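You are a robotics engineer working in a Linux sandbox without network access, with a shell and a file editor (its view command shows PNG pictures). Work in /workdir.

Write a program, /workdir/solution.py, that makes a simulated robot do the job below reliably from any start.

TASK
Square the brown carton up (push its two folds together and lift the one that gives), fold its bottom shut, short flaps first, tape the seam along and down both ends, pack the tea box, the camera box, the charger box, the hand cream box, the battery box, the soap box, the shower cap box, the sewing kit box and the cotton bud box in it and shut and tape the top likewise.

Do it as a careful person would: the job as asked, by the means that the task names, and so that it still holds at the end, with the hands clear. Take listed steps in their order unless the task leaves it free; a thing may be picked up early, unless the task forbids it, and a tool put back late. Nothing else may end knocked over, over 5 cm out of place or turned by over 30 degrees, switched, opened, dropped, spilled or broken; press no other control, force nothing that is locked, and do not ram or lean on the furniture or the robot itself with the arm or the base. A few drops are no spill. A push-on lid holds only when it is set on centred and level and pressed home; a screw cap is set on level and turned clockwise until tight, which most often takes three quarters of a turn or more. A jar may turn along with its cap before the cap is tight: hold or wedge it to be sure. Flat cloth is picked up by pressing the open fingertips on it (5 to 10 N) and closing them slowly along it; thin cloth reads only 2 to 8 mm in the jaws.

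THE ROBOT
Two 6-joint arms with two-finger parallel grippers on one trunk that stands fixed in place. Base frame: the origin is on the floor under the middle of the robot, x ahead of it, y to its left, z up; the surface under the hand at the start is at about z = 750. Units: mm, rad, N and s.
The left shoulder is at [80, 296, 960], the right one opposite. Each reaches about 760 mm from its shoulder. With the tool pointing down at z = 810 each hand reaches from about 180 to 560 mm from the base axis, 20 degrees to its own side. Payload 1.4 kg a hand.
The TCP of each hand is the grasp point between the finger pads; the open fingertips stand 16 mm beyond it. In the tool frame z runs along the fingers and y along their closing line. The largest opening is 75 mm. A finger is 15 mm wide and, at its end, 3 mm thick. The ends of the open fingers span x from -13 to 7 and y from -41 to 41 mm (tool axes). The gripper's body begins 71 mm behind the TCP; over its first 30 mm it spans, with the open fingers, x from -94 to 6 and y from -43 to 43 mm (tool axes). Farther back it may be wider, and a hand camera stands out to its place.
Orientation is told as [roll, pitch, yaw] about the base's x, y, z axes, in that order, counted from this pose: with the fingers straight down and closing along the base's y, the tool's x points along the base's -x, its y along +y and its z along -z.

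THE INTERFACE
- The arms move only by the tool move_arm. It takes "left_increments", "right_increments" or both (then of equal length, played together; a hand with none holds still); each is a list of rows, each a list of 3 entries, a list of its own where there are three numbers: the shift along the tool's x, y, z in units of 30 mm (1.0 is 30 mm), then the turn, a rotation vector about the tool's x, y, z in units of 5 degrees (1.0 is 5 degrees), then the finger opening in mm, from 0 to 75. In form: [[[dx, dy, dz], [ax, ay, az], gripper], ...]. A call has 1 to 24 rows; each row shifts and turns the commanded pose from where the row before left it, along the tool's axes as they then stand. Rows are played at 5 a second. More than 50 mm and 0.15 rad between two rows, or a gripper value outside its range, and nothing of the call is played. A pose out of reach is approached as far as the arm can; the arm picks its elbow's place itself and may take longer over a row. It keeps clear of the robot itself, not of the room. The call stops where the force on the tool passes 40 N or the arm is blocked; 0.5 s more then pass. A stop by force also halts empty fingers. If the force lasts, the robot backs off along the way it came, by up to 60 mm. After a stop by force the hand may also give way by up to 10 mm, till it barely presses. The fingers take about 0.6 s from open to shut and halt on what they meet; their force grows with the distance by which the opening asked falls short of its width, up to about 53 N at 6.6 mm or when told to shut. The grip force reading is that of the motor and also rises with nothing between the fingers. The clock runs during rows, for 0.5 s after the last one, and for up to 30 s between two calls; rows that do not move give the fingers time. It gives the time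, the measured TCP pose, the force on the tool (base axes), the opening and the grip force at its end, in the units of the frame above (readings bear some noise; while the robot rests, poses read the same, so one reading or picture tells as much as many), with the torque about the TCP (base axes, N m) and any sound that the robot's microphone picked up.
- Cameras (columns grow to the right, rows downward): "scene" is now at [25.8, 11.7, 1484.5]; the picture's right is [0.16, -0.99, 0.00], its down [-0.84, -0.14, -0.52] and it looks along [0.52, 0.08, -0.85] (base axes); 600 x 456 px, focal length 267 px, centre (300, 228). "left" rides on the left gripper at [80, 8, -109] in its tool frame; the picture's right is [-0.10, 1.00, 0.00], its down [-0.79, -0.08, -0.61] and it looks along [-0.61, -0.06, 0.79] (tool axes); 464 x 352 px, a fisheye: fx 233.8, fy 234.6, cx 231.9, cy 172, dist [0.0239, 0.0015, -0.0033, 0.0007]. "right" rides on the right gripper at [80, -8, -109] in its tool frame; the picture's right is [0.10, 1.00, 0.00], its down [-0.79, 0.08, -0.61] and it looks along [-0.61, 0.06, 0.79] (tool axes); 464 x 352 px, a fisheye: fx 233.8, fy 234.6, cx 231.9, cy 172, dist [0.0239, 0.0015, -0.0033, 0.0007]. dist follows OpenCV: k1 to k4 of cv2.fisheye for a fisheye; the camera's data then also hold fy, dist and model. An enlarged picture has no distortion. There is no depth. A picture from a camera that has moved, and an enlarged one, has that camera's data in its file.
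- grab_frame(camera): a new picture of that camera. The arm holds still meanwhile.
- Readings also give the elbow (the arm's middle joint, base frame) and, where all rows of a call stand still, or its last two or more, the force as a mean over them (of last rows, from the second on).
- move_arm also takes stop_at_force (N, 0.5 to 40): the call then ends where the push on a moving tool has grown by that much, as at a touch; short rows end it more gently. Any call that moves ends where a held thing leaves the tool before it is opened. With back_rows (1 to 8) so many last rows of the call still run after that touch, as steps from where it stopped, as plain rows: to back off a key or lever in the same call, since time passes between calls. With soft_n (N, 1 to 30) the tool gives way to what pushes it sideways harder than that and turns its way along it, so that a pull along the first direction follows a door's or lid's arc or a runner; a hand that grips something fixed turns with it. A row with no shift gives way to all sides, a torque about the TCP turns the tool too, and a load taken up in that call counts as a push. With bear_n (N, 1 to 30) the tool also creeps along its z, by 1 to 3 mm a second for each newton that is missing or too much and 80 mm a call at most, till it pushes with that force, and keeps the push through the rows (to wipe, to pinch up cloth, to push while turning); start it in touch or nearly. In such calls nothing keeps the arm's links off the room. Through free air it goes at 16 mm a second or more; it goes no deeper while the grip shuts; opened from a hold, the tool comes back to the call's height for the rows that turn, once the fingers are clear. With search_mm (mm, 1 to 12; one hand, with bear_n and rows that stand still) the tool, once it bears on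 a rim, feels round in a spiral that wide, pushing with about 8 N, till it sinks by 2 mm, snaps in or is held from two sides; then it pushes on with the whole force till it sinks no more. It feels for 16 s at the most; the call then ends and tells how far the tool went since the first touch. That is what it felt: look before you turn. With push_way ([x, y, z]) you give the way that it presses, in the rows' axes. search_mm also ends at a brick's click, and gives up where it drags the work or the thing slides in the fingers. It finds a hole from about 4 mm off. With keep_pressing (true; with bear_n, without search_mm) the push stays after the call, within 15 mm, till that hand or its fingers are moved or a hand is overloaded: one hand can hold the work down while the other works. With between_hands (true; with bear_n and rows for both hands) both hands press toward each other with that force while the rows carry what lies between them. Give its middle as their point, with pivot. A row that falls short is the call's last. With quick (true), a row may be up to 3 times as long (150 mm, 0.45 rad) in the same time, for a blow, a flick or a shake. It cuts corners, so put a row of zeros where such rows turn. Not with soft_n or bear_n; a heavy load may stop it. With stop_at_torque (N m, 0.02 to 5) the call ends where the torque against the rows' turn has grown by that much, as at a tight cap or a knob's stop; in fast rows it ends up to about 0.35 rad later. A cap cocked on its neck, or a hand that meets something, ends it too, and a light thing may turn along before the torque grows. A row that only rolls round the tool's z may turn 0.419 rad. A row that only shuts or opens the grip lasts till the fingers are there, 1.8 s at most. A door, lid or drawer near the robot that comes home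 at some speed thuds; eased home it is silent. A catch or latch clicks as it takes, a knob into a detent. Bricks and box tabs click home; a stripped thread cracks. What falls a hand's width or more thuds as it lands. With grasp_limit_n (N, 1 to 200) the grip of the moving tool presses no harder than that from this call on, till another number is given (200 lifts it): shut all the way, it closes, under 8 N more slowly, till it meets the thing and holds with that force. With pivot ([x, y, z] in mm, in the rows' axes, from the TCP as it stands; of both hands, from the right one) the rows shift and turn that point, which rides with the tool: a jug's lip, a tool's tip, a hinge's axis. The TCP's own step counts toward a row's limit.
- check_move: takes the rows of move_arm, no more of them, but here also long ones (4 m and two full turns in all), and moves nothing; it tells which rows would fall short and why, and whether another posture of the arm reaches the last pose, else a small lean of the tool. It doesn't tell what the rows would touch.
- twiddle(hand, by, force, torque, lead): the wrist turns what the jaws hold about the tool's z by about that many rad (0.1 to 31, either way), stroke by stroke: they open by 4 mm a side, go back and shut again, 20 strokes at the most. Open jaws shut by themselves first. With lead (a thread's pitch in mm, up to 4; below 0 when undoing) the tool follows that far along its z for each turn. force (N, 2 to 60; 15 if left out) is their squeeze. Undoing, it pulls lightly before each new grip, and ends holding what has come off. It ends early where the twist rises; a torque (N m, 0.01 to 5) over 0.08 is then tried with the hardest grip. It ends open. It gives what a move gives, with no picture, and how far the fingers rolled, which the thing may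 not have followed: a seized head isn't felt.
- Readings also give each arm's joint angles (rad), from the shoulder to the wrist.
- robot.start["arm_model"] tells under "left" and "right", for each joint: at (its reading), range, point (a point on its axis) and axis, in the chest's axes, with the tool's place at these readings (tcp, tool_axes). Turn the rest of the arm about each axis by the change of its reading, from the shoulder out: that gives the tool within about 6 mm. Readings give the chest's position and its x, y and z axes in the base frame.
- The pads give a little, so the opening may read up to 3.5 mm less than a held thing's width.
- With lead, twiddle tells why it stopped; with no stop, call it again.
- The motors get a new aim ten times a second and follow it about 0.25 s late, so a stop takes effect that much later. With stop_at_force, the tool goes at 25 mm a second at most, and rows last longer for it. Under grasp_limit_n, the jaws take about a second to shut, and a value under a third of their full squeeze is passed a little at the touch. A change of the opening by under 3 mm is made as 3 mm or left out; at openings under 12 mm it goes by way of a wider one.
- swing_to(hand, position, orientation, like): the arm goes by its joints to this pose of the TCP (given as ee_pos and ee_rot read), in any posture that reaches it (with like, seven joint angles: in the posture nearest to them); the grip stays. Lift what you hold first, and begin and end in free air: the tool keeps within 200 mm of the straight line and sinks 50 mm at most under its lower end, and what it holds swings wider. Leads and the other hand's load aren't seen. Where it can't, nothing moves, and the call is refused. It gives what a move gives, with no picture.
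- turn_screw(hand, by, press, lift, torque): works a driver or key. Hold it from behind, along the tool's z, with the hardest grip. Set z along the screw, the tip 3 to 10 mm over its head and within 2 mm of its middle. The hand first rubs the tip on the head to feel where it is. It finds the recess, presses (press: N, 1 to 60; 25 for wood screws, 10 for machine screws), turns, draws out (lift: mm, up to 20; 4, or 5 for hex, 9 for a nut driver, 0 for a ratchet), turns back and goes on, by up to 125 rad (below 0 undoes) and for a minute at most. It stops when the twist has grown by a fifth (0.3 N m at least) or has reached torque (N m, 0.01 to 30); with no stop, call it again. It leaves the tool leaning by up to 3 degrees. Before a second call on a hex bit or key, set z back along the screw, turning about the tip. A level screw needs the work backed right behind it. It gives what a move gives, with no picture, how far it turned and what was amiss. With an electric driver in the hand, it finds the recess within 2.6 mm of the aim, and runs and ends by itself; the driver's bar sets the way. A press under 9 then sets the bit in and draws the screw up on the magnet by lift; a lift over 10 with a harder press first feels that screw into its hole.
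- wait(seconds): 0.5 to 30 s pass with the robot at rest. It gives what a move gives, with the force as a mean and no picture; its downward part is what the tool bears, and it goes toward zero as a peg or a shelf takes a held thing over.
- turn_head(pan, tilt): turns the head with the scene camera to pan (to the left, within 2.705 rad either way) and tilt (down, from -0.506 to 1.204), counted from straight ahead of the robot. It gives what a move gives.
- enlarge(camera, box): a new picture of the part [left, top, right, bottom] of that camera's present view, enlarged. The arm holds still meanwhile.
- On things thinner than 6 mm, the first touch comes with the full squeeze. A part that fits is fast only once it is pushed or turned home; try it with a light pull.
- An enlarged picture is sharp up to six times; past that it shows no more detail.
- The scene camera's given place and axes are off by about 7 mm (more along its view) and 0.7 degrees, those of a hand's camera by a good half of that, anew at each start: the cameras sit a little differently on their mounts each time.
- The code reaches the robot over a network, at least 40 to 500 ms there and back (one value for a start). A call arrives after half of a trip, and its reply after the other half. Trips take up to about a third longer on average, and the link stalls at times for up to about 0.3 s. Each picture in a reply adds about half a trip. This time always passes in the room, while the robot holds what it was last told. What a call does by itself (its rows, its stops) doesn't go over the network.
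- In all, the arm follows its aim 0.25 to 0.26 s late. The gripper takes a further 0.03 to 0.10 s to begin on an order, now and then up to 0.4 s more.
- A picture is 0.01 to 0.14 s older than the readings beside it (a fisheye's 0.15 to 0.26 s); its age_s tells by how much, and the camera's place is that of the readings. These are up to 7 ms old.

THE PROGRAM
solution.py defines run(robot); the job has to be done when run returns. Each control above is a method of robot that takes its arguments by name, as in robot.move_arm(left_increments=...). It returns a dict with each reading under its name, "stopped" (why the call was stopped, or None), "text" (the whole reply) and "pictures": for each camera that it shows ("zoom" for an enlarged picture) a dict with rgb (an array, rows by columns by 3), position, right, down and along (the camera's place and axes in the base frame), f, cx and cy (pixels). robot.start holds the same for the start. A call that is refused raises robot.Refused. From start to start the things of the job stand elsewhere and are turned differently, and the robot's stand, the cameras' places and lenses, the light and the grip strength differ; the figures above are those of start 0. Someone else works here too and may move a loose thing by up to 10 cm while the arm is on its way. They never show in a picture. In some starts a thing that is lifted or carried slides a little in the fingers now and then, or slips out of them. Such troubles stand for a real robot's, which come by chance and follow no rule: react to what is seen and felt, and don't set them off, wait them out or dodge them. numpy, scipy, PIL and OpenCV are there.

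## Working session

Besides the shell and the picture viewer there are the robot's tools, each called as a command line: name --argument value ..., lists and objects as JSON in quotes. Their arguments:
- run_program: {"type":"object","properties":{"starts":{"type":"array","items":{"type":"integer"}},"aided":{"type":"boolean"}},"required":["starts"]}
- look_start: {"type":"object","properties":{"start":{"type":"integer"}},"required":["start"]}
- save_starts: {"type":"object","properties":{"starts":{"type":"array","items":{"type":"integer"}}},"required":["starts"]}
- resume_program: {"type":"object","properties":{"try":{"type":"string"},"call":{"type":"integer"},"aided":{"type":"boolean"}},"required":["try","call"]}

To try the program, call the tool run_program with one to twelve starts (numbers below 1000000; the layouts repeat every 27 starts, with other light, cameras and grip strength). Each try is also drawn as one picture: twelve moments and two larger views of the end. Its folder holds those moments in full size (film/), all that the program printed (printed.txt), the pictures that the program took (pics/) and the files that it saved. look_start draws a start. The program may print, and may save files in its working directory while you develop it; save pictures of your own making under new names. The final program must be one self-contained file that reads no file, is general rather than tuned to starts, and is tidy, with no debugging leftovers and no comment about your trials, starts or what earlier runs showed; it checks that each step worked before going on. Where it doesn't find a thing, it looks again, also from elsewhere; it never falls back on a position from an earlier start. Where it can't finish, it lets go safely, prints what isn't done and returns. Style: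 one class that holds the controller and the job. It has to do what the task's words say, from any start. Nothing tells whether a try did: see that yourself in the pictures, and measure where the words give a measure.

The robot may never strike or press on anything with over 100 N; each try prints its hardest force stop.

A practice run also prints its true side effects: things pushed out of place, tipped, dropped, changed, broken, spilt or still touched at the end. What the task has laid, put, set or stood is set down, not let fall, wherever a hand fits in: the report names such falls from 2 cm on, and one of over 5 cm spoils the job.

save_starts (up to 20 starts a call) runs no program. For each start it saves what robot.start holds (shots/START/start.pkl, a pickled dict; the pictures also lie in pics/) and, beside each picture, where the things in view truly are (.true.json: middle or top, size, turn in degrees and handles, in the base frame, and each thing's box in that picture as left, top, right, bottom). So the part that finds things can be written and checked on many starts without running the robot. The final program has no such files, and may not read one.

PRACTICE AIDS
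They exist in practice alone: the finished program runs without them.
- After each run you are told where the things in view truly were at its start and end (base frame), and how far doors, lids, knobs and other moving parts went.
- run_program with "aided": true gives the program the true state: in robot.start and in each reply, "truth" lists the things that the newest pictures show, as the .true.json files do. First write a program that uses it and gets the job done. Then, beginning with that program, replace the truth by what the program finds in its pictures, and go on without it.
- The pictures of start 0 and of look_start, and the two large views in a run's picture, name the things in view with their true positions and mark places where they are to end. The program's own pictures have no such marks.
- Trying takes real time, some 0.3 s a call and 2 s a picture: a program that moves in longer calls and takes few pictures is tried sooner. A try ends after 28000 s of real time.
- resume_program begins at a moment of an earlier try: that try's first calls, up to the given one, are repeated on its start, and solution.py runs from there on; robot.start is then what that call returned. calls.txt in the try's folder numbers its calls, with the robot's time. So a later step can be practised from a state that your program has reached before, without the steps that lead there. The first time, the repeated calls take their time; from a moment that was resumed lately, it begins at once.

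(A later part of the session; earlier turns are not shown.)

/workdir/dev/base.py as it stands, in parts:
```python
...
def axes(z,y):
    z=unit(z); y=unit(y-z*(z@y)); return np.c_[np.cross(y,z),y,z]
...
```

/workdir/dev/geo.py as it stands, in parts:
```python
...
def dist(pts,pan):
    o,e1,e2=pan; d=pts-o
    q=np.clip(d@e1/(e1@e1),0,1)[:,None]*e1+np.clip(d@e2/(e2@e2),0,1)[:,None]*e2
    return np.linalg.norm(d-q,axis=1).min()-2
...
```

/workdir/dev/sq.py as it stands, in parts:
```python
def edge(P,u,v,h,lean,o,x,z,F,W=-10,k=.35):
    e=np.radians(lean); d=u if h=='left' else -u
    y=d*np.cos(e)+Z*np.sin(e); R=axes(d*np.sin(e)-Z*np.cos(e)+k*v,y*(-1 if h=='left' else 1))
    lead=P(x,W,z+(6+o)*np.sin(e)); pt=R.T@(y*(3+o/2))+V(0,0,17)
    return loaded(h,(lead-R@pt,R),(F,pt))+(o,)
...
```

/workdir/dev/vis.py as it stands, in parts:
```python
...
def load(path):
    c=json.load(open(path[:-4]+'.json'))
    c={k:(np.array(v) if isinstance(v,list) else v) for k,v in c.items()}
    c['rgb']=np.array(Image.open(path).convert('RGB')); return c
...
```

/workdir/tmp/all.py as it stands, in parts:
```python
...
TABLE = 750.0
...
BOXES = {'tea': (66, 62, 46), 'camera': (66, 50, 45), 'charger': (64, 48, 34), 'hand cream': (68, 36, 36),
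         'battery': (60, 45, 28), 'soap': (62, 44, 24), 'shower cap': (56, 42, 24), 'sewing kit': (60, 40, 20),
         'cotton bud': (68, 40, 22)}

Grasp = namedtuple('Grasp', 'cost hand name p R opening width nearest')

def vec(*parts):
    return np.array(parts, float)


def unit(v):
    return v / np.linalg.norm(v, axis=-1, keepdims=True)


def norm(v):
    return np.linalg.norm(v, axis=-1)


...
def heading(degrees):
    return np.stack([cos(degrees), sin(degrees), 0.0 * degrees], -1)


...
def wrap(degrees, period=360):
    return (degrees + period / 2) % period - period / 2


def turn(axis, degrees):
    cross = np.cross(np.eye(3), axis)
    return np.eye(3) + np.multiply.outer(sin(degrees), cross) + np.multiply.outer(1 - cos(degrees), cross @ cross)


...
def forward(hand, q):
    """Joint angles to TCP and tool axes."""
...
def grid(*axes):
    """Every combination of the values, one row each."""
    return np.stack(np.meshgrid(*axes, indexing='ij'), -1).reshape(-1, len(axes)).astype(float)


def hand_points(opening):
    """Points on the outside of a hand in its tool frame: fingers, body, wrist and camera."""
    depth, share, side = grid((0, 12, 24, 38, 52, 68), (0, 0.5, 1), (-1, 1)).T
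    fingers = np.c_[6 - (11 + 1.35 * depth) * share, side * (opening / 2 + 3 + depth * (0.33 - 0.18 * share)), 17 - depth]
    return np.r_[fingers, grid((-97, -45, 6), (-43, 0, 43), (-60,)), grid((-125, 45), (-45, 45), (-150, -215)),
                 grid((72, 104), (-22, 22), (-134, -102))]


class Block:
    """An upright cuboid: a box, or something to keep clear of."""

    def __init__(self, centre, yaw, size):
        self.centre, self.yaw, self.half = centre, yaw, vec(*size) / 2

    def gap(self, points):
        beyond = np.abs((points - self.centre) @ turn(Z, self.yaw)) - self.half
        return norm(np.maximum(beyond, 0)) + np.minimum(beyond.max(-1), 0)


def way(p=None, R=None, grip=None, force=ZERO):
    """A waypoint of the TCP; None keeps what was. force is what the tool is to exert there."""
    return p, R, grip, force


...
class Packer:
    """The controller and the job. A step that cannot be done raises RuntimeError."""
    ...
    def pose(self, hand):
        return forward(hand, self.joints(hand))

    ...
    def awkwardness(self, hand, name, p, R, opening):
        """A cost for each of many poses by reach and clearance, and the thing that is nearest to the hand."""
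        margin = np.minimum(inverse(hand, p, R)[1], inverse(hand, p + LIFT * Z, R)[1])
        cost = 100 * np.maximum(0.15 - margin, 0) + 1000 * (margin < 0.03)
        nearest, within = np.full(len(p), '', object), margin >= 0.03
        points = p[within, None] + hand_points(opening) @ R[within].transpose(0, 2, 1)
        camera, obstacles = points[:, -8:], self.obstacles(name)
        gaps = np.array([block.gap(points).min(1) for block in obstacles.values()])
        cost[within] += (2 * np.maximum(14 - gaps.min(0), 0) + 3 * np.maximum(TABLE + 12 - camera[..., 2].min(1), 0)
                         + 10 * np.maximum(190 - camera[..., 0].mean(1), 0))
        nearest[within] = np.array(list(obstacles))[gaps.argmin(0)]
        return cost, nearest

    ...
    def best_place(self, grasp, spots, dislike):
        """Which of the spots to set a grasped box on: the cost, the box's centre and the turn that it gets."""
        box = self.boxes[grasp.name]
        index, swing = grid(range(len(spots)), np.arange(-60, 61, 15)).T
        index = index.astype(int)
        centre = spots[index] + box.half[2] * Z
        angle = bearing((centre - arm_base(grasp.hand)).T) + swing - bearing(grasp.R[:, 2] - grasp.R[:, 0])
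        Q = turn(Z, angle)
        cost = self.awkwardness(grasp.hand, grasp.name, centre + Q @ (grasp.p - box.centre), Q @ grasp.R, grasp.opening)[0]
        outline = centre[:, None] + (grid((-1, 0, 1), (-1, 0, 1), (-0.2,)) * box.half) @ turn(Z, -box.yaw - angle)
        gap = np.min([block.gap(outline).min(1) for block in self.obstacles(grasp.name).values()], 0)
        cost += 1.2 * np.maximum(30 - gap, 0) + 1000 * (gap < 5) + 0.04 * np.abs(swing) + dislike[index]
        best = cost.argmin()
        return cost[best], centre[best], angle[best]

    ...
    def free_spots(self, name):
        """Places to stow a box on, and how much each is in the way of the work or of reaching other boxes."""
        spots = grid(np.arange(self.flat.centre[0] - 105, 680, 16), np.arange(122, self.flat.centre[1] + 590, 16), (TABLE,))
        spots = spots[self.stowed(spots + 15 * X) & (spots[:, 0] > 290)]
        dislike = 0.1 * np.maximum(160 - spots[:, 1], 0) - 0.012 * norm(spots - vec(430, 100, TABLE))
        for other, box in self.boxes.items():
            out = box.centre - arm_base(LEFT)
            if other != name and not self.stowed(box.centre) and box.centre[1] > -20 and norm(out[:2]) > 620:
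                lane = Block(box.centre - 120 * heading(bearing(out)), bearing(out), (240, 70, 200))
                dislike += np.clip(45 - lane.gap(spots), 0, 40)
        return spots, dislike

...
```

```bash
cd /workdir && python3 - <<'E'
p='src/a_head.py'; t=open(p).read()
t=t.replace("""Grasp = namedtuple""","""# Tints against the table's: the logarithms of red over green, blue over green, and green.
TINTS = {'tea': (0.07, -1.1, 0.25), 'camera': (-0.03, 0.08, -0.95), 'charger': (-0.02, 0.07, 0.41),
         'hand cream': (0.25, 0.06, 0.07), 'battery': (-0.44, 0.59, -0.44), 'soap': (0.03, -0.07, 0.33),
         'shower cap': (-0.33, -0.14, 0.02), 'sewing kit': (0.82, -0.11, -0.77), 'cotton bud': (0.13, 0.36, -0.26)}

Block = namedtuple('Block', 'centre yaw half')
View = namedtuple('View', 'position axes focal middle dist soft sharp clear')
Grasp = namedtuple""")
i,j=t.index('class Block:'),t.index('def way(')
t=t[:i]+'''def gap(block, points):
    """How far points are from an upright cuboid (below 0: inside it)."""
    beyond = np.abs((points - block.centre) @ turn(Z, block.yaw)) - block.half
    return norm(np.maximum(beyond, 0)) + np.minimum(beyond.max(-1), 0)


'''+t[j:]
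open(p,'w').write(t.rstrip()+'\n')
p='src/e_boxes.py'; t=open(p).read()
t=t.replace("block.gap(points)","gap(block, points)").replace("gap = np.min([block.gap(outline)","room = np.min([gap(block, outline)").replace("np.maximum(30 - gap, 0) + 1000 * (gap < 5)","np.maximum(30 - room, 0) + 1000 * (room < 5)").replace("lane.gap(spots)","gap(lane, spots)").replace("(240, 70, 200))","vec(120, 35, 100))")
open(p,'w').write(t)
open('src/a_vision.py','w').write('''

def make_view(picture, position, axes):
    """A picture as tints, blurred much and little, with its camera; axes are its right, down and along."""
    light = np.log(picture['rgb'].astype(np.float32) + 8)
    tints = np.dstack([light[..., 0] - light[..., 1], light[..., 2] - light[..., 1], light[..., 1]])
    return View(position, axes, vec(picture['f'], picture.get('fy', picture['f'])), vec(picture['cx'], picture['cy']) - 0.5,
                picture.get('dist'), cv2.GaussianBlur(tints, (0, 0), 2.2), cv2.GaussianBlur(tints, (0, 0), 0.7),
                np.ones(tints.shape[:2], np.float32))


def project(view, points):
    local = (points - view.position) @ view.axes
    across = local[..., :2]
    if view.dist is None:
        return view.middle + view.focal * across / np.maximum(local[..., 2:], 1)
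    radius = norm(across) + 1e-9
    angle = np.arctan2(radius, local[..., 2])
    return view.middle + view.focal * across * (angle * np.polyval([*view.dist[::-1], 1], angle ** 2) / radius)[..., None]


def sample(image, pixels):
    """The image at the pixels; 0 outside it."""
    flat = pixels.reshape(-1, 2).astype(np.float32)
    padded = np.resize(flat, (len(flat) // 1000 + 1, 1000, 2))
    values = cv2.remap(image, padded, None, cv2.INTER_LINEAR)
    return values.reshape(-1, *image.shape[2:])[:len(flat)].reshape(pixels.shape[:-1] + image.shape[2:])


def hide(view, points):
    """Marks the hull of the points as hiding what is behind it."""
    ahead = points[(points - view.position) @ view.axes[:, 2] > 5]
    if len(ahead):
        hull = cv2.convexHull(np.clip(project(view, ahead), -5000, 5000).astype(np.int32))
        cv2.fillConvexPoly(view.clear, hull, 0)
        cv2.polylines(view.clear, [hull], True, 0, 9)


def steps(view, lines, reach):
    """The mean step in tint across lines of points (..., point, xyz), with the share of each that is in sight."""
    pixels = project(view, lines)
    along = np.gradient(pixels, axis=-2)
    aside = reach * along[..., ::-1] * (1, -1) / (norm(along)[..., None] + 1e-9)
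    image = view.soft if reach > 2 else view.sharp
    seen = np.floor(sample(view.clear, pixels + aside) * sample(view.clear, pixels - aside) + 0.01)
    step = (sample(image, pixels + aside) - sample(image, pixels - aside)) * seen[..., None]
    return step.sum(-2) / (seen.sum(-1, keepdims=True) + 0.5), seen.mean(-1)


def contrast(step):
    return np.log1p(norm(step * (2.5, 2.5, 1)) / 0.1)


def climb(score, start, spread, rounds=9, count=120):
    """The parameters near start with the best score(parameters, reach in pixels), by a narrowing random search."""
    random = np.random.default_rng(0)
    best, spread = vec(*start), np.diag(vec(*spread))
    for i in range(rounds):
        tries = best + np.r_[np.zeros((1, len(best))), random.normal(size=(count, len(best)))] @ spread
        scores = score(tries, 3.0 if i < rounds // 3 else 1.3)
        elite = tries[np.argsort(-scores)[:count // 9]]
        spread = np.linalg.cholesky(0.7 * np.cov(elite.T) + 0.3 * spread.T @ spread + 1e-9 * np.eye(len(best))).T
        best = (elite[0] + elite.mean(0)) / 2
    return best, scores.max()


_ALONG = np.linspace(-0.8, 0.8, 7)
EDGES = np.array([np.insert(np.tile(corner, (len(_ALONG), 1)), axis, _ALONG, 1)
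                  for axis in range(3) for corner in grid((-1, 1), (-1, 1))])
EDGE_FACES = np.array([np.diag(edge[3])[edge[3] != 0] for edge in EDGES.round(3)])


def box_score(view, name, centre, axes, reach):
    """How well the edges of a box at these poses match the picture."""
    half, rows = vec(*BOXES[name]) / 2, axes.transpose(0, 2, 1)
    eye = np.einsum('nij,nj->ni', rows, view.position - centre)
    facing = ((EDGE_FACES @ eye.T).T - (np.abs(EDGE_FACES) @ half).T).max(1) / norm(eye)[:, None]
    step, seen = steps(view, centre[:, None, None] + (EDGES * half) @ rows[:, None], reach)
    weight = (facing > 0) * np.repeat(half, 4)
    return (contrast(step) * seen * weight).sum(1) / weight.sum(1)


def fit_box(view, name, box, spread):
    """The box, moved (x, y, z, yaw) to where the picture shows it, and the score of the match."""
    found, score = climb(lambda x, reach: box_score(view, name, x[:, :3], turn(Z, x[:, 3]), reach),
                         (*box.centre, box.yaw), spread)
    return Block(found[:3], found[3], box.half), score


def top_tint(view, box):
    """The tint of a box's top against its surroundings."""
    top = project(view, box.centre + (grid(_ALONG, _ALONG, (1,)) * box.half) @ turn(Z, -box.yaw))
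    ring = project(view, box.centre - box.half[2] * Z + 62 * heading(np.arange(0, 360, 10)))
    return np.median(sample(view.sharp, top), 0), np.median(sample(view.sharp, ring)[:, 2])


def find_box(view, name, table_tint, area):
    """Searches the area (x from, to, y from, to) for a lying box. Gives the best match and its score."""
    half, tint = vec(*BOXES[name]) / 2, vec(*TINTS[name])
    xs, ys = np.arange(*area[:2], 4), np.arange(*area[2:], 4)
    points = grid(xs, ys, (TABLE + 2 * half[2],)).reshape(len(xs), len(ys), 3)
    pixels = project(view, points)
    tints = sample(view.sharp, pixels)
    around = cv2.medianBlur(np.uint8(tints[..., 2] * 40), 35) / 40
    tints -= np.dstack([np.broadcast_to(table_tint, (*around.shape, 2)), around])
    tolerance = np.r_[[0.04 + 0.25 * norm(tint[:2])] * 2, 0.15 + 0.3 * norm(tint[:2]) + 0.15 * abs(tint[2])]
    like = np.exp(-norm((tints - tint) / tolerance) ** 2 / 2) * sample(view.clear, pixels)
    blobs = cv2.blur(like, (9, 9)) - cv2.blur(like, (29, 29))
    best = None, 0
    for _ in range(3):
        peak = np.unravel_index(blobs.argmax(), blobs.shape)
        if blobs[peak] < 0.12:
            break
        blobs[norm(points - points[peak]) < 45] = 0
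        tries = grid(*[np.arange(-10, 11, 5)] * 2, (-half[2],), np.arange(0, 180, 12)) + np.r_[points[peak], 0]
        scores = box_score(view, name, tries[:, :3], turn(Z, tries[:, 3]), 3)
        for quarter in (tries[:, 3] < 90, tries[:, 3] >= 90):
            start = tries[quarter][scores[quarter].argmax()]
            box, score = fit_box(view, name, Block(start[:3], start[3], half), (3, 3, 0, 7))
            top, light = top_tint(view, box)
            score *= np.exp(-norm((top - np.r_[table_tint, light] - tint) / tolerance) ** 2 / 16)
            if score > best[1]:
                best = box, score
    return best
''')
E
cat > tmp/v1.py <<'E'
import sys,json,glob,pickle,time,os; sys.path.insert(0,'dev')
os.system('cat src/*.py > tmp/all.py'); exec(open('tmp/all.py').read()); np.set_printoptions(precision=1,suppress=True,linewidth=200)
def rawview(p): return make_view(p,vec(*p['position']),np.c_[p['right'],p['down'],p['along']])
def drawbox(im,v,b,col=(0,255,0),S=1):
    for e in EDGES:
        e=e.copy(); k=np.flatnonzero(e[3].round(3)==0)[0]; e[:,k]/=.8
        cv2.polylines(im,[((project(v,b.centre+(e*b.half)@turn(Z,-b.yaw))+.5)*S*16-8).astype(np.int32)],False,col,1,cv2.LINE_AA,4)
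if __name__=='__main__':
  for f in sorted(glob.glob('runs/093_start*/D.pkl')):
    D,T=pickle.load(open(f,'rb')); V=[rawview(d['pic']) for d in D[1:3]]; t0=time.time()
    tt=np.median(sample(V[0].sharp,project(V[0],grid(np.arange(360,660,10),np.arange(100,400,10),(750,)))),0)[:2]
    o=[]
    for n in BOXES:
        r=[find_box(v,n,tt,(240,820,-450,560)) for v in V]; b,sc=max(r,key=lambda r:r[1]); t=T[n+' box']
        o.append(f"{n[:3]} {r[0][1]:.1f}/{r[1][1]:.1f} {(b.centre-t['centre'])[:2].round().astype(int)} {wrap(b.yaw-t['yaw'],180):.0f};" if b else n+' none')
    print(f[9:15],f'{time.time()-t0:.1f}s',*o)
E
python3 tmp/v1.py
```

```text
start0 1.4s tea 2.2/2.2 [3 7] -1; cam 1.9/1.9 [5 6] -1; cha 1.2/1.2 [6 3] -1; han 1.4/0.6 [4 8] -1; bat 2.2/2.2 [8 3] -1; soa 1.1/1.1 [9 5] -1; sho 1.6/0.0 [5 9] -1; sew 2.3/0.0 [7 7] -2; cot 0.0/1.7 [3 0] -1;
start2 1.6s tea 2.5/0.7 [13  0] -1; cam 1.7/1.7 [11 -1] 0; cha 1.4/0.9 [13 -2] -0; han 1.5/1.5 [10 -1] -1; bat 0.0/2.2 [ 9 -1] -2; soa 1.3/1.3 [11 -1] -1; sho 1.7/1.8 [ 9 -2] -1; sew 2.2/2.2 [11 -2] 0; cot 0.0/1.7 [ 7 -1] 0;
start3 1.4s tea 2.2/0.5 [-5 -6] 0; cam 1.2/1.6 [-5 -4] -2; cha 1.3/0.9 [-3 -5] -1; han 1.5/1.5 [-6 -3] 0; bat 2.2/2.2 [-8 -2] -2; soa 1.3/1.4 [-3 -2] -0; sho 1.7/1.7 [-9 -4] 0; sew 2.3/2.3 [-5 -2] 2; cot 0.0/1.7 [-8  0] -0;
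start5 1.3s tea 2.6/0.0 [-3 -2] -0; cam 2.0/2.0 [-1 -5] -1; cha 1.7/1.7 [-3 -4] 0; han 1.6/1.6 [ 0 -4] -1; bat 0.0/2.3 [-1 -6] -1; soa 1.3/1.2 [ 0 -3] 0; sho 1.7/1.7 [-3 -3] 0; sew 2.4/2.4 [-5 -4] -1; cot 0.0/1.9 [-1 -8] -0;
start6 1.7s tea 2.2/2.0 [-6  5] 2; cam 2.2/1.4 [-6  4] -0; cha 1.2/0.6 [-5  7] -0; han 1.6/1.6 [-5  4] 0; bat 2.3/2.3 [-7  1] -0; soa 1.5/1.0 [-5  7] -1; sho 1.8/1.8 [-6  3] -2; sew 2.7/2.7 [-6  4] 0; cot 1.9/1.9 [-7  1] -1;
start7 1.4s tea 2.4/0.9 [-4  4] -2; cam 1.4/0.0 [-20 -16] -3; cha 1.3/1.2 [-5  3] 1; han 1.5/0.9 [-4  2] -0; bat 2.3/2.3 [-5  2] -0; soa 1.3/1.3 [-4  2] 0; sho 0.6/1.9 [-5  2] -1; sew 2.5/0.0 [-4  2] 0; cot 1.9/1.9 [-4  2] -1;
```

```bash
cd /workdir && sed -i 's/grid(\*\[np.arange(-10, 11, 5)\] \* 2/grid(*[np.arange(-18, 19, 6)] * 2/' src/a_vision.py && python3 tmp/v1.py | tail -1 && cat > tmp/v2.py <<'E'
exec(open('tmp/v1.py').read().split("if __name__")[0])
# head boxes, then the camera pose of every hand picture
def hide_hand(v,p,R,op):
    P=hand_points(op)
    for part in (P[:36][P[:36,1]>0],P[:36][P[:36,1]<0],np.r_[grid((-97,6),(-75,75),(-53,-90))]): hide(v,p+part@R.T)
ims=[]; OUT={}
for f in sorted(glob.glob('runs/093_start*/D.pkl')):
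    D,T=pickle.load(open(f,'rb')); V=[rawview(d['pic']) for d in D[1:3]]
    tt=np.median(sample(V[0].sharp,project(V[0],grid(np.arange(360,660,10),np.arange(100,400,10),(750,)))),0)[:2]
    H={n:max([find_box(v,n,tt,(240,820,-450,560)) for v in V],key=lambda r:r[1])[0] for n in BOXES}
    TB={n:Block(vec(*T[n+' box']['centre']),T[n+' box']['yaw'],vec(*BOXES[n])/2) for n in BOXES}
    obs=[]; t0=time.time()
    for d in D[4:]:
        if d['kind']=='gun': continue
        v=rawview(d['pic']); p,R=forward(d['h'],d['q']); hide_hand(v,p,R,d['want'][2])
        names=[n for n in H if sample(v.clear,project(v,H[n].centre))>0 and norm(H[n].centre-v.position)<520]
        if not names: continue
        def score(x,reach):
            Q=Rotation.from_rotvec(x[:,:3],degrees=True).as_matrix()
            return sum(box_score(v,n,v.position+x[:,3:]+Q@(H[n].centre-v.position),Q@turn(Z,H[n].yaw),reach) for n in names)
        x,sc=climb(score,np.zeros(6),(2.5,2.5,2.5,7,7,5),15,200)
        Q=Rotation.from_rotvec(x[:3],degrees=True).as_matrix(); w=v._replace(position=v.position-Q.T@x[3:],axes=Q.T@v.axes)
        im=d['pic']['rgb'].copy(); im[v.clear==0]//=2; o={}
        for n in names:
            b,s_=fit_box(w,n,H[n],(3,3,0,3)); drawbox(im,w,b,(0,255,0) if s_>.8 else (255,0,0))
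            if s_>.8: o[n]=(unit((b.centre-w.position)@w.axes),s_,sample(v.clear,project(w,b.centre+EDGES*b.half)).mean())
        obs.append((d['h'],d['q'],d['drift'],v.position,v.axes,o,d['kind'])); ims.append(im)
        if f[14] in '05': print(d['h'],d['kind'],x,len(names),len(o),round(sc/len(names),2))
    OUT[f[14]]=(H,TB,obs,V[0].position); print(f,time.time()-t0)
pickle.dump(OUT,open('tmp/obs.pkl','wb'))
cv2.imwrite('tmp/a.png',np.vstack([np.hstack(ims[i:i+4]) for i in(0,12,16)])[...,::-1])
E
python3 tmp/v2.py
```

```text
start7 1.6s tea 2.2/0.8 [-3  5] -89; cam 2.0/0.0 [-4  2] -1; cha 1.3/1.2 [-5  3] 1; han 1.5/0.8 [-4  2] -1; bat 2.3/2.3 [-5  2] -0; soa 1.3/1.3 [-4  2] 0; sho 0.6/1.9 [-6  2] -1; sew 2.5/0.0 [-4  2] 0; cot 1.9/1.9 [-4  2] -1;
left cal [-2.2 -1.3 -0.8 -3.9 -6.1 -3.2] 6 6 1.43
left cal [-2.  -2.  -1.7 -2.4 -7.1 -1.9] 6 6 1.43
left cal [ -2.2  -1.5  -1.4  -5.2 -11.9   2.7] 2 2 1.42
left cal [-0.4 -1.9 -0.4 -6.9 -4.1 -1.7] 7 7 1.7
left cal [ -0.9  -1.2  -0.8  -4.2 -10.1   2.8] 6 6 1.56
left box [ -2.7  -1.   -0.4  -5.1 -10.8  -3.8] 4 4 1.5
left box [-3.  -0.7 -1.  -1.1 -4.2 -7.1] 4 4 1.66
left box [-2.2 -1.9 -1.3 -5.9 -3.6 -2.5] 5 4 1.35
left box [-2.1 -1.4 -0.9 -1.6 -8.7 -4.4] 5 4 1.37
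left box [-1.1 -1.6 -0.1 -6.9 -3.4  1. ] 2 2 1.63
left box [-0.6 -3.  -0.4 -9.2 -3.2 -3.4] 3 3 1.5
left box [-1.2 -1.8 -0.4 -7.5 -4.8 -4.7] 5 4 1.44
left box [-1.  -1.2 -0.9 -7.9 -4.5 -0.1] 4 4 1.59
right cal [ 1.3  1.8  1.7  0.7 -4.6 -1.4] 5 5 1.55
right cal [ 1.   0.2  2.3  3.1 -6.6 -2.3] 7 7 1.68
right cal [ 1.2  0.3  3.1  5.8  2.4 -5.4] 6 6 1.54
right cal [ 1.1  1.9  1.6  5.3 -3.  -9.6] 6 6 1.53
right cal [-0.8  0.3  0.2 -5.4  7.3 -0.9] 5 5 1.45
right cal [  1.3  -1.4  -0.5 -22.3   1.8  -1.2] 2 2 1.37
right box [ 1.  -1.   2.4 -0.9 -4.3 -2.5] 5 5 1.35
runs/093_start0/D.pkl 6.177790403366089
runs/093_start2/D.pkl 5.188819408416748
runs/093_start3/D.pkl 6.5554358959198
left cal [-1.7  0.  -1.4  4.6  7.9 -1.7] 4 4 1.72
left cal [-1.   0.  -2.1  8.7  7.1  0.8] 6 6 1.52
left cal [-1.3 -2.9 -0.1 -3.4 -2.6 -1.7] 1 1 1.37
left cal [-0.6 -0.5 -1.2 -1.2  5.8 -0.9] 5 5 1.52
left cal [-0.   0.5 -1.6  4.2  7.1  2.7] 6 6 1.51
left box [-1.2 -0.2 -1.7  4.6 10.7 -2.4] 4 4 1.7
left box [-1.4  0.3 -1.3  3.9 10.1  2.1] 4 4 1.58
left box [-0.1 -1.3 -1.4  2.3 12.   2.1] 2 2 1.31
left box [-0.5 -1.2 -2.   5.8 10.7 -0.8] 4 4 1.55
left box [-1.3 -0.3 -1.7  5.1  8.9 -1.8] 5 3 1.2
left box [-1.7  0.1 -1.6  8.3  0.7 -2.4] 4 3 1.45
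right cal [-0.9  2.9  4.6 23.7 -8.6  0.7] 3 3 1.82
right cal [-2.6  2.   3.9 21.4 -7.2 -1.9] 7 7 1.85
right cal [ -1.1   0.6   3.7  18.7  16.6 -11.7] 4 4 1.91
right cal [ -1.6   2.7   4.4  21.9  12.3 -10.9] 5 5 1.59
right cal [ -5.2   2.6   2.   18.2 -10.4  -4.6] 6 6 1.65
right cal [  2.4   0.6   3.4  13.7 -18.6 -26.9] 2 2 1.47
right box [-4.   1.3  3.1 14.9 -6.6  0. ] 3 3 1.28
right box [-3.2  2.4  3.2 12.3 -7.2  1.1] 4 4 1.74
right box [-2.7  3.2  3.2  0.3 -8.4  2.7] 2 2 1.57
runs/093_start5/D.pkl 5.281145095825195
runs/093_start6/D.pkl 5.273049354553223
runs/093_start7/D.pkl 6.18453311920166
```

View /workdir/tmp/a.png

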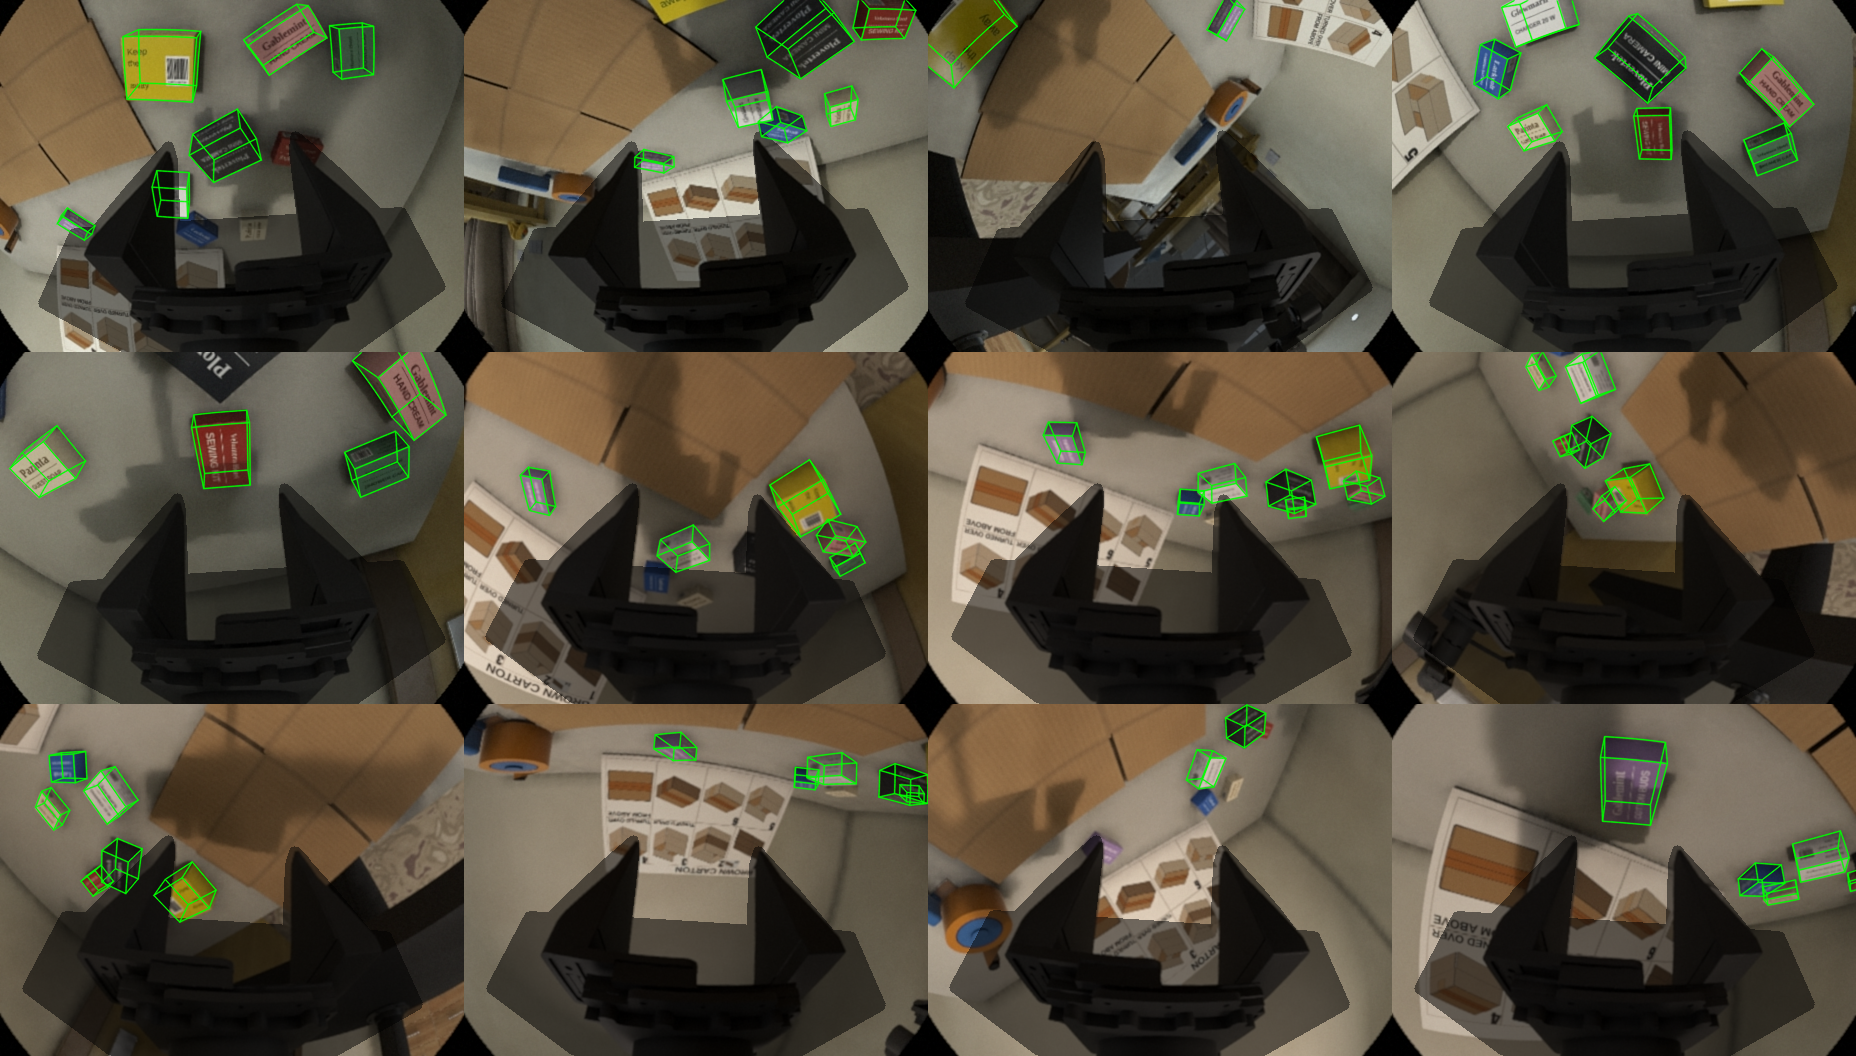

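```bash
cd /workdir && cat > tmp/v3.py <<'E'
exec(open('tmp/v1.py').read().split("if __name__")[0]); np.set_printoptions(precision=2)
OUT=pickle.load(open('tmp/obs.pkl','rb'))
def grav(h,q):
    # gravity torque proxies: heights of hand (1.0 kg at -110) and forearm (1.2 kg)
    def U(q):
        p,R=forward(h,q); e=UPPER*np.cos(q[...,1]); w=(p-R@vec(44,0,166.3))[...,2]
        return 10*(p+R@vec(-30,0,-110))[...,2]+8*(w+e)/2+12*e
    u=U(q+np.r_[np.zeros((1,6)),np.eye(6)]*1e-4); return -(u[1:]-u[0])/1e-4/1000
def cam(h,q,dr,pos,ax,x,sag,bl):
    p,R=forward(h,q); m=R.T@(pos-p); A=R.T@ax
    p,R=forward(h,q+np.radians(x[:6]+sag*grav(h,q)+bl*dr))
    return p+R@(m+x[6:9]),R@Rotation.from_rotvec(x[9:12],degrees=True).as_matrix()@A,p,R
keys=[(s,h) for s in OUT for h in HANDS]
def res(z,mode,raw=False):
    sag=z[:6]*(mode>0); bl=z[6:12]*(mode>1); r=[]
    for k,(s,h) in enumerate(keys):
        x=z[12+12*k:24+12*k]; H,TB,obs,_=OUT[s]
        for hh,q,dr,pos,ax,o,kind in obs:
            if hh!=h or len(o)<3: continue
            c,A,_,_=cam(h,q,dr,pos,ax,x,sag,bl)
            for n,(d,sc,vis) in o.items():
                if vis>.7: e=(TB[n].centre-c)@A; r.append((e-d*(e@d))/(1+norm(e)/300))
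    r=np.array(r)
    if raw: return r
    return np.r_[r.ravel(),(z[12:].reshape(-1,12)/np.r_[[2]*6,[3]*3,[.3]*3]).ravel(),z[:12]*.3]
for mode in(0,1,2):
    z=least_squares(res,np.zeros(12+12*len(keys)),args=(mode,),loss='soft_l1',max_nfev=8).x; r=norm(res(z,mode,True))
    print(mode,'median',np.median(r).round(2),'p90',np.percentile(r,90).round(2),'sag',z[:6],'backlash',z[6:12])
print(z[12:].reshape(-1,12)); print(grav(LEFT,OUT['0'][2][0][1]))
E
time python3 tmp/v3.py
```

```text
0 median 1.85 p90 4.3 sag [0. 0. 0. 0. 0. 0.] backlash [0. 0. 0. 0. 0. 0.]
1 median 1.82 p90 4.16 sag [0.   0.01 0.05 0.33 0.17 0.07] backlash [ 0. -0.  0. -0.  0.  0.]
2 median 1.58 p90 3.99 sag [ 0.    0.01  0.08  0.13 -0.04  0.02] backlash [-0.21 -0.02  0.03 -0.14 -0.21 -0.13]
[[-0.33  0.14 -0.04  0.29  0.55  0.51  0.06  0.05 -0.09 -0.29  0.44 -0.45]
 [-0.14  0.07 -0.29 -0.36  1.05  0.27 -0.11  0.05  0.06  0.1  -0.1   0.12]
 [-0.55  0.13  0.61  0.97  0.25  0.36  0.19  0.01 -0.19 -0.04  0.72 -0.23]
 [-0.21 -0.25  0.17  0.18 -0.59 -1.14 -0.47 -0.01  0.31 -0.46 -0.89 -0.89]
 [ 0.07 -0.92 -0.37 -0.28  0.11 -0.44  0.37  0.01 -0.29 -0.06 -0.01  0.32]
 [-0.27 -0.38  0.32  0.48  0.61 -0.21  0.21  0.07 -0.21 -0.36  0.52 -0.29]
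 [-0.09  0.18 -0.17 -0.13  0.63  0.7  -0.09 -0.19  0.05  0.06 -0.28 -0.2 ]
 [ 0.09 -0.67 -0.92 -0.56 -0.01  1.9   0.13  0.21 -0.14 -0.58  0.03  1.25]
 [ 0.23 -0.18  0.27  0.72  0.74  0.1   0.2  -0.07 -0.29 -0.12  0.74  0.05]
 [-1.13  0.71  0.75  0.62  0.59  0.34 -0.19  0.02  0.19 -0.2  -0.4   0.23]
 [ 0.07 -0.16 -0.73 -1.07 -0.26  0.87  0.12 -0.08  0.05  0.77 -0.27 -0.51]
 [ 0.13 -0.27 -0.3  -0.14 -0.24 -0.53 -0.1  -0.03  0.08  0.19 -0.4  -0.33]]
[-0.    6.71  3.44 -0.    0.02  0.  ]
real	2m55.031s
user	2m56.046s
sys	0m0.116s
```

```bash
cd /workdir && cat > tmp/v3.py <<'E'
exec(open('tmp/v1.py').read().split("if __name__")[0]); np.set_printoptions(precision=2)
OUT=pickle.load(open('tmp/obs.pkl','rb'))
def grav(h,q):
    def U(q):
        p,R=forward(h,q); e=UPPER*np.cos(q[...,1]); w=(p-R@vec(44,0,166.3))[...,2]
        return 10*(p+R@vec(-30,0,-110))[...,2]+8*(w+e)/2+12*e
    u=U(q+np.r_[np.zeros((1,6)),np.eye(6)]*1e-4); return -(u[1:]-u[0])/1e-4/1000
keys=[(s,h) for s in OUT for h in HANDS]; A={}
for s,h in keys:
    H,TB,obs,_=OUT[s]; rows=[]
    for hh,q,dr,pos,ax,o,kind in obs:
        if hh!=h or len(o)<3: continue
        p,R=forward(h,q)
        rows+=[(q,dr,grav(h,q),R.T@ax@d,TB[n].centre,R.T@(pos-p)) for n,(d,sc,vis) in o.items() if vis>.7]
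    A[s,h]=[np.array(c) for c in zip(*rows)]
def one(k,x,g):
    q,dr,gr,d,P,m=A[k]; p,R=forward(k[1],q+np.radians(x[:6]+g[:6]*gr+g[6:12]*dr))
    e=np.einsum('nji,nj->ni',R,P-p)-m-x[6:9]; d=d+np.cross(np.radians(x[9:12]),d)
    return np.cross(e,d)/(1+norm(e)/300)[:,None]
def gn(f,x,prior,it=8):
    for _ in range(it):
        r=f(x); w=np.repeat(1/np.sqrt(1+(norm(r)/.8)**2),3)/.6; J=np.stack([(f(x+e*1e-3)-r).ravel()/1e-3 for e in np.eye(len(x))],1)
        x=x-np.linalg.lstsq(np.r_[J*w[:,None],np.diag(1/prior)],np.r_[r.ravel()*w,x/prior],rcond=None)[0]
    return x,norm(f(x))
for mode in(0,1,2):
    pr=np.r_[[1e-6+(mode>0)]*6,[1e-6+(mode>1)]*6,np.tile(np.r_[[2]*6,[2.5]*3,[.25]*3],len(keys))]
    z,r=gn(lambda z:np.concatenate([one(k,z[12+12*i:24+12*i],z[:12]) for i,k in enumerate(keys)]),np.zeros(len(pr)),pr,6)
    print(mode,'median',np.median(r).round(2),'p90',np.percentile(r,90).round(2),'sag',z[:6],'backlash',z[6:12])
print(z[12:].reshape(-1,12))
E
time python3 tmp/v3.py
```

```text
0 median 1.19 p90 3.52 sag [ 0. -0.  0.  0. -0.  0.] backlash [-0. -0.  0. -0. -0.  0.]
1 median 1.22 p90 3.43 sag [ 0.    0.01  0.1   0.28 -0.1   1.09] backlash [-0. -0.  0. -0. -0.  0.]
2 median 0.97 p90 2.89 sag [ 0.    0.03  0.08  0.09 -0.23  0.41] backlash [-0.21 -0.12 -0.03 -0.07 -0.2  -0.06]
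[[ 0.07  0.56 -0.69  0.88  1.33  1.51  0.19  0.88 -1.22 -0.13  0.41 -0.04]
 [ 0.77  0.22 -0.55 -0.09  2.24  1.19 -1.69 -0.64 -1.06  0.14 -0.05  0.03]
 [-0.56  0.34 -1.15  3.29  0.73  0.77  3.85 -3.06 -0.82 -0.07  0.56  0.06]
 [-0.69 -0.31 -0.26  1.1  -1.3  -2.85 -9.07  3.12  8.26 -0.25 -0.01 -0.1 ]
 [ 0.32 -0.98  0.65 -1.53  0.52 -0.56  3.14 -0.31 -4.78  0.03 -0.57  0.01]
 [-0.05 -0.21 -0.12  0.85  1.12 -0.24  3.61  1.33 -3.69 -0.33  0.06 -0.04]
 [ 0.47 -0.   -0.4   0.35  1.82  1.59 -0.13 -1.75  0.87  0.1  -0.    0.01]
 [ 0.11  0.06 -1.51 -0.52 -0.1   4.04  1.96  3.18 -4.    0.14 -0.23 -0.01]
 [ 0.85  0.53 -1.37  2.31  2.06  0.63  2.39 -0.57 -2.75  0.16  0.62  0.  ]
 [-0.72  1.14 -0.87  2.14  0.69  1.04 -4.39 -0.45  6.66  0.    0.09  0.03]
 [ 0.01 -0.52 -0.   -1.84 -0.01  1.36  3.26 -1.55 -0.78  0.33 -0.35  0.02]
 [-0.3  -0.79  0.17 -0.18 -0.83 -1.42 -3.19 -0.73  2.88 -0.01 -0.13 -0.  ]]
real	0m8.596s
user	0m10.406s
sys	0m0.140s
```

```bash
cd /workdir && cat >> src/a_vision.py <<'E'


def sight(view, pixels):
    """The directions of pixels in the camera's own axes."""
    across = (pixels - view.middle) / view.focal
    radius = angle = norm(across)[..., None] + 1e-9
    if view.dist is None:
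        return unit(np.concatenate([across, radius ** 0], -1))
    for _ in range(5):
        angle = radius / np.polyval([*view.dist[::-1], 1], angle ** 2)
    return np.concatenate([across / radius * np.sin(angle), np.cos(angle)], -1)


def fingertip_pixel(brightest, guess):
    """The end of the dark fingertip that points up in a hand camera's picture near a pixel."""
    pixels = guess + grid(np.arange(-22, 22, 0.25), np.arange(-22, 22, 0.25))[:, ::-1].reshape(176, 176, 2)
    patch = np.exp(sample(brightest, pixels))
    dark, light = np.percentile(patch, (4, 60))
    labels, sizes = cv2.connectedComponentsWithStats(np.uint8(patch < (dark + light) / 2))[1:3]
    finger = pixels[labels == 1 + sizes[1:, cv2.CC_STAT_AREA].argmax()]
    top = finger[:, 1].min()
    return vec(finger[finger[:, 1] < top + 3, 0].mean(), top)
E
cat > tmp/v4.py <<'E'
exec(open('tmp/v1.py').read().split("if __name__")[0]); np.set_printoptions(precision=1)
ims=[]; M={LEFT:[],RIGHT:[]}
for f in sorted(glob.glob('runs/093_start*/D.pkl')):
    D,T=pickle.load(open(f,'rb'))
    for h in HANDS:
        ds=[d for d in D if d['kind']=='cal' and d['h']==h][:4]; V=[rawview(d['pic']) for d in ds]; p,R=forward(h,ds[0]['q']); v=V[0]
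        B=np.max([w.sharp[...,2] for w in V],0); P=p+vec((5,-39,17),(5,39,17))@R.T; g=project(v,P); u=np.array([fingertip_pixel(B,k) for k in g])
        d=sight(v,u)@v.axes.T@R; m=R.T@(v.position-p); s=78/(d[1,1]/d[1,2]-d[0,1]/d[0,2]); Q=m+d/d[:,2:]*s
        print(h,m,(u-g).ravel(),Q.mean(0)); M[h].append(Q.mean(0))
        im=cv2.resize(np.exp(B[110:190,150:320]).clip(0,255).astype(np.uint8),None,fx=3,fy=3)
        for k in u: cv2.circle(im,tuple(((k+.5-[150,110])*3).astype(int)),2,255,-1)
        ims.append(im)
print({h:np.mean(M[h],0) for h in M}); cv2.imwrite('tmp/a.png',np.vstack([np.hstack(ims[i:i+3]) for i in(0,3,6,9)]))
E
python3 tmp/v4.py
```

```text
left [  78.9    7.7 -108.5] [-4.1  2.8 -0.4  1.8] [ 6.4 -1.4 12.2]
right [  80.1   -7.6 -110.1] [ 1.4 -1.2  6.2 -1. ] [ 8.9  2.1 12.2]
left [  78.5    8.2 -108.3] [-1.4  1.  -3.5  0.2] [ 3.6 -1.8 18.8]
right [  80.2   -7.4 -110.3] [ -7.6 -12.    3.  -10.2] [16.8 -2.5  9.8]
left [  78.3    7.7 -108.1] [ 1.4 -2.   0.2 -2. ] [ 5.3  0.6 19. ]
right [  79.9   -7.1 -110.6] [-3.7 -8.2 -1.9 -0.2] [ 8.7 -1.8 15.6]
left [  78.6    7.5 -108.6] [1.3 2.2 4.9 2. ] [ 5.9  2.1 12.6]
right [  80.    -7.7 -110.4] [  5.5 -22.   -4.9   1.2] [ 5.4  1.3 29.6]
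left [  78.4    7.7 -108.5] [4.6 1.5 3.2 1.5] [ 3.   2.4 18. ]
right [  80.    -7.5 -110.1] [-2.2  3.2 12.7  4.8] [12.3  2.6  0.9]
left [  78.3    7.6 -108.2] [-0.1  0.8  4.1  1.2] [ 6.9  1.5 12.4]
right [  80.1   -7.2 -110.6] [ 0.4 -2.   6.2 -1. ] [ 9.7  1.7 11.2]
{'left': array([ 5.2,  0.6, 15.5]), 'right': array([10.3,  0.6, 13.2])}
```

View /workdir/tmp/a.png

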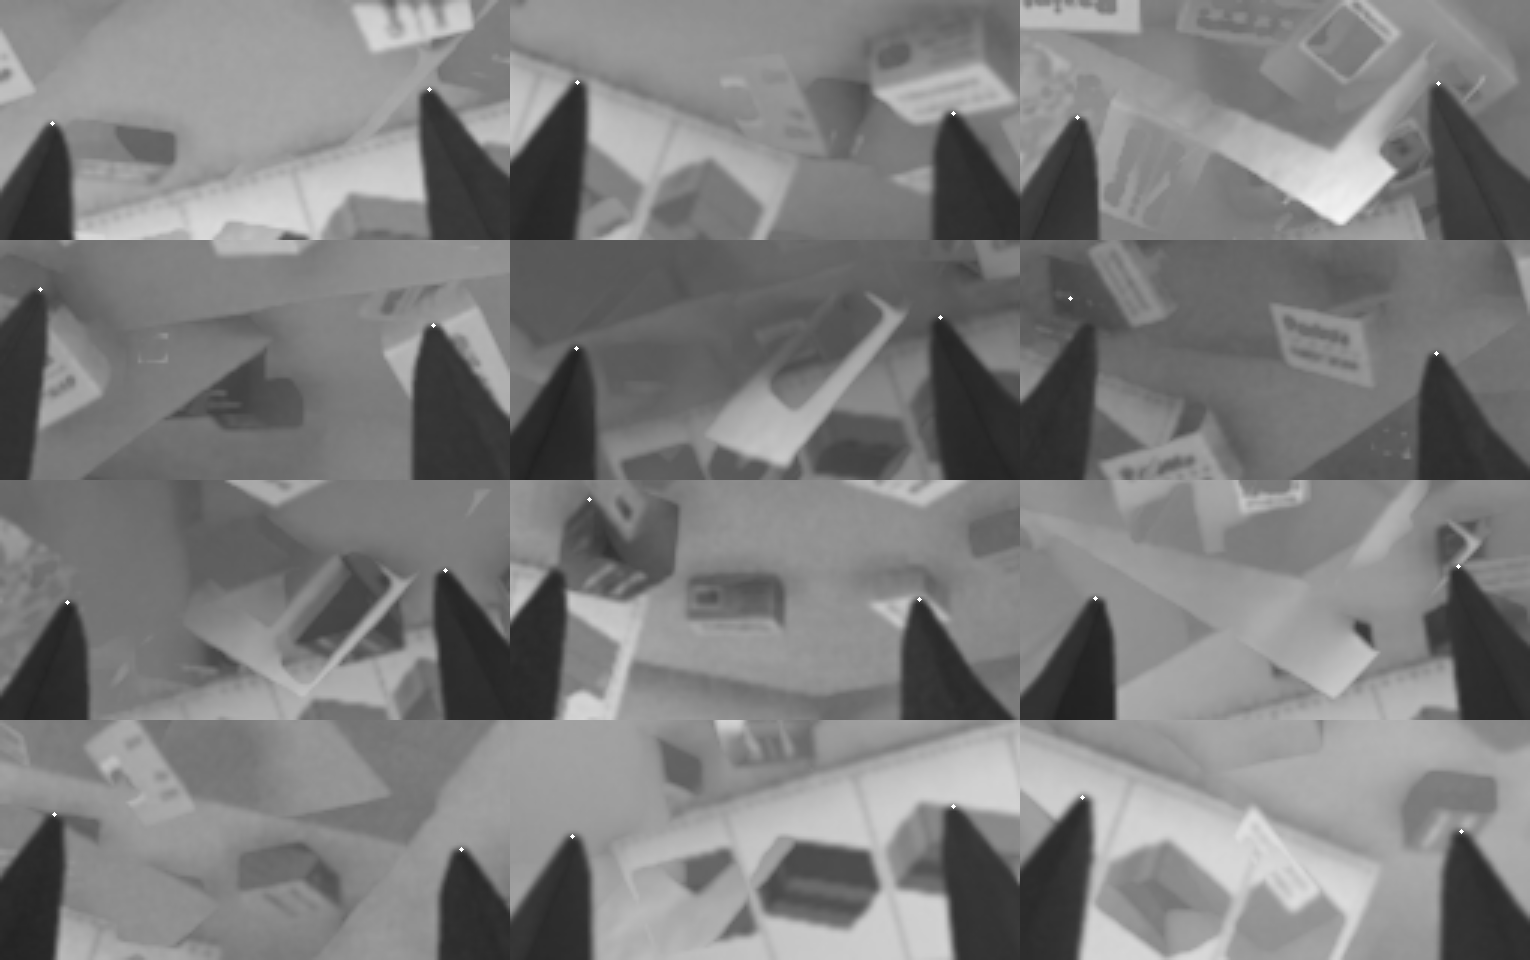

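```bash
cd /workdir && python3 - <<'E'
p='src/a_vision.py'; t=open(p).read()
i=t.index('    dark, light = np.percentile(patch')
t=t[:i]+'''    dark, light = np.percentile(patch, (4, 60))
    labels, sizes = cv2.connectedComponentsWithStats(np.uint8(patch < 0.72 * dark + 0.28 * light))[1:3]
    finger = pixels[labels == 1 + sizes[1:, cv2.CC_STAT_AREA].argmax()]
    top = finger[:, 1].min()
    return vec(finger[finger[:, 1] < top + 3, 0].mean(), top)
'''
open(p,'w').write(t)
E
python3 tmp/v4.py | cut -c1-100; cat > tmp/v5.py <<'E'
exec(open('tmp/v1.py').read().split("if __name__")[0]); np.set_printoptions(precision=1)
M={LEFT:[],RIGHT:[]}
for f in sorted(glob.glob('shots/*/start.pkl')):
    class R_: start=pickle.load(open(f,'rb'))
    s=Packer(R_())
    for h in HANDS:
        v=rawview(R_.start['pictures'][h]); p,R=s.pose(h); P=p+vec((5,-39,17),(5,39,17))@R.T; g=project(v,P); u=np.array([fingertip_pixel(v.sharp[...,2],k) for k in g])
        d=sight(v,u)@v.axes.T@R; m=R.T@(v.position-p); Q=m+d/d[:,2:]*(17-m[2])
        if np.abs(u-g).max()<12: M[h].append(np.r_[Q[:,:2].ravel(),m])
for h in M: print(h,len(M[h]),np.median(M[h],0),np.std(M[h],0))
E
python3 tmp/v5.py
```

```text
left [  78.9    7.7 -108.5] [-4.1  3.5 -0.3  2.5] [ 6.  -1.4 11.9]
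right [  80.1   -7.6 -110.1] [ 1.3 -0.8  6.2 -0.5] [ 8.6  2.1 12. ]
left [  78.5    8.2 -108.3] [-1.4  1.5 -3.4  1. ] [ 3.3 -1.8 18.6]
right [  80.2   -7.4 -110.3] [ -9.3 -11.5   3.1  -9.8] [17.4 -3.   8. ]
left [  78.3    7.7 -108.1] [ 1.2 -1.5  0.3 -1.2] [ 5.1  0.5 18.5]
right [  79.9   -7.1 -110.6] [ 2.   0.2 -1.8  0.2] [ 2.3  0.3 21.2]
left [  78.6    7.5 -108.6] [1.2 2.8 5.  2.5] [ 5.7  2.  12.3]
right [  80.    -7.7 -110.4] [-5.8  2.  -4.8  1.8] [ 4.3 -3.5 15.4]
left [  78.4    7.7 -108.5] [4.6 2.2 3.3 2. ] [ 2.8  2.4 17.7]
right [  80.    -7.5 -110.1] [-2.5  4.  12.8  5.2] [12.2  2.5  0.4]
left [  78.3    7.6 -108.2] [-0.1  1.2  4.3  1.8] [ 6.8  1.5 12.1]
right [  80.1   -7.2 -110.6] [ 0.2 -1.2  6.4 -0.2] [ 9.6  1.7 10.6]
{'left': array([ 4.9,  0.6, 15.2]), 'right': array([ 9.1,  0. , 11.3])}
left 17 [   3.5  -40.1    2.8   38.3   78.6    7.8 -108.3] [3.3 2.6 2.8 3.  0.3 0.2 0.2]
right 21 [   5.   -40.2    5.    39.7   80.    -8.1 -110.2] [3.  2.9 3.  2.9 0.1 0.2 0.1]
```

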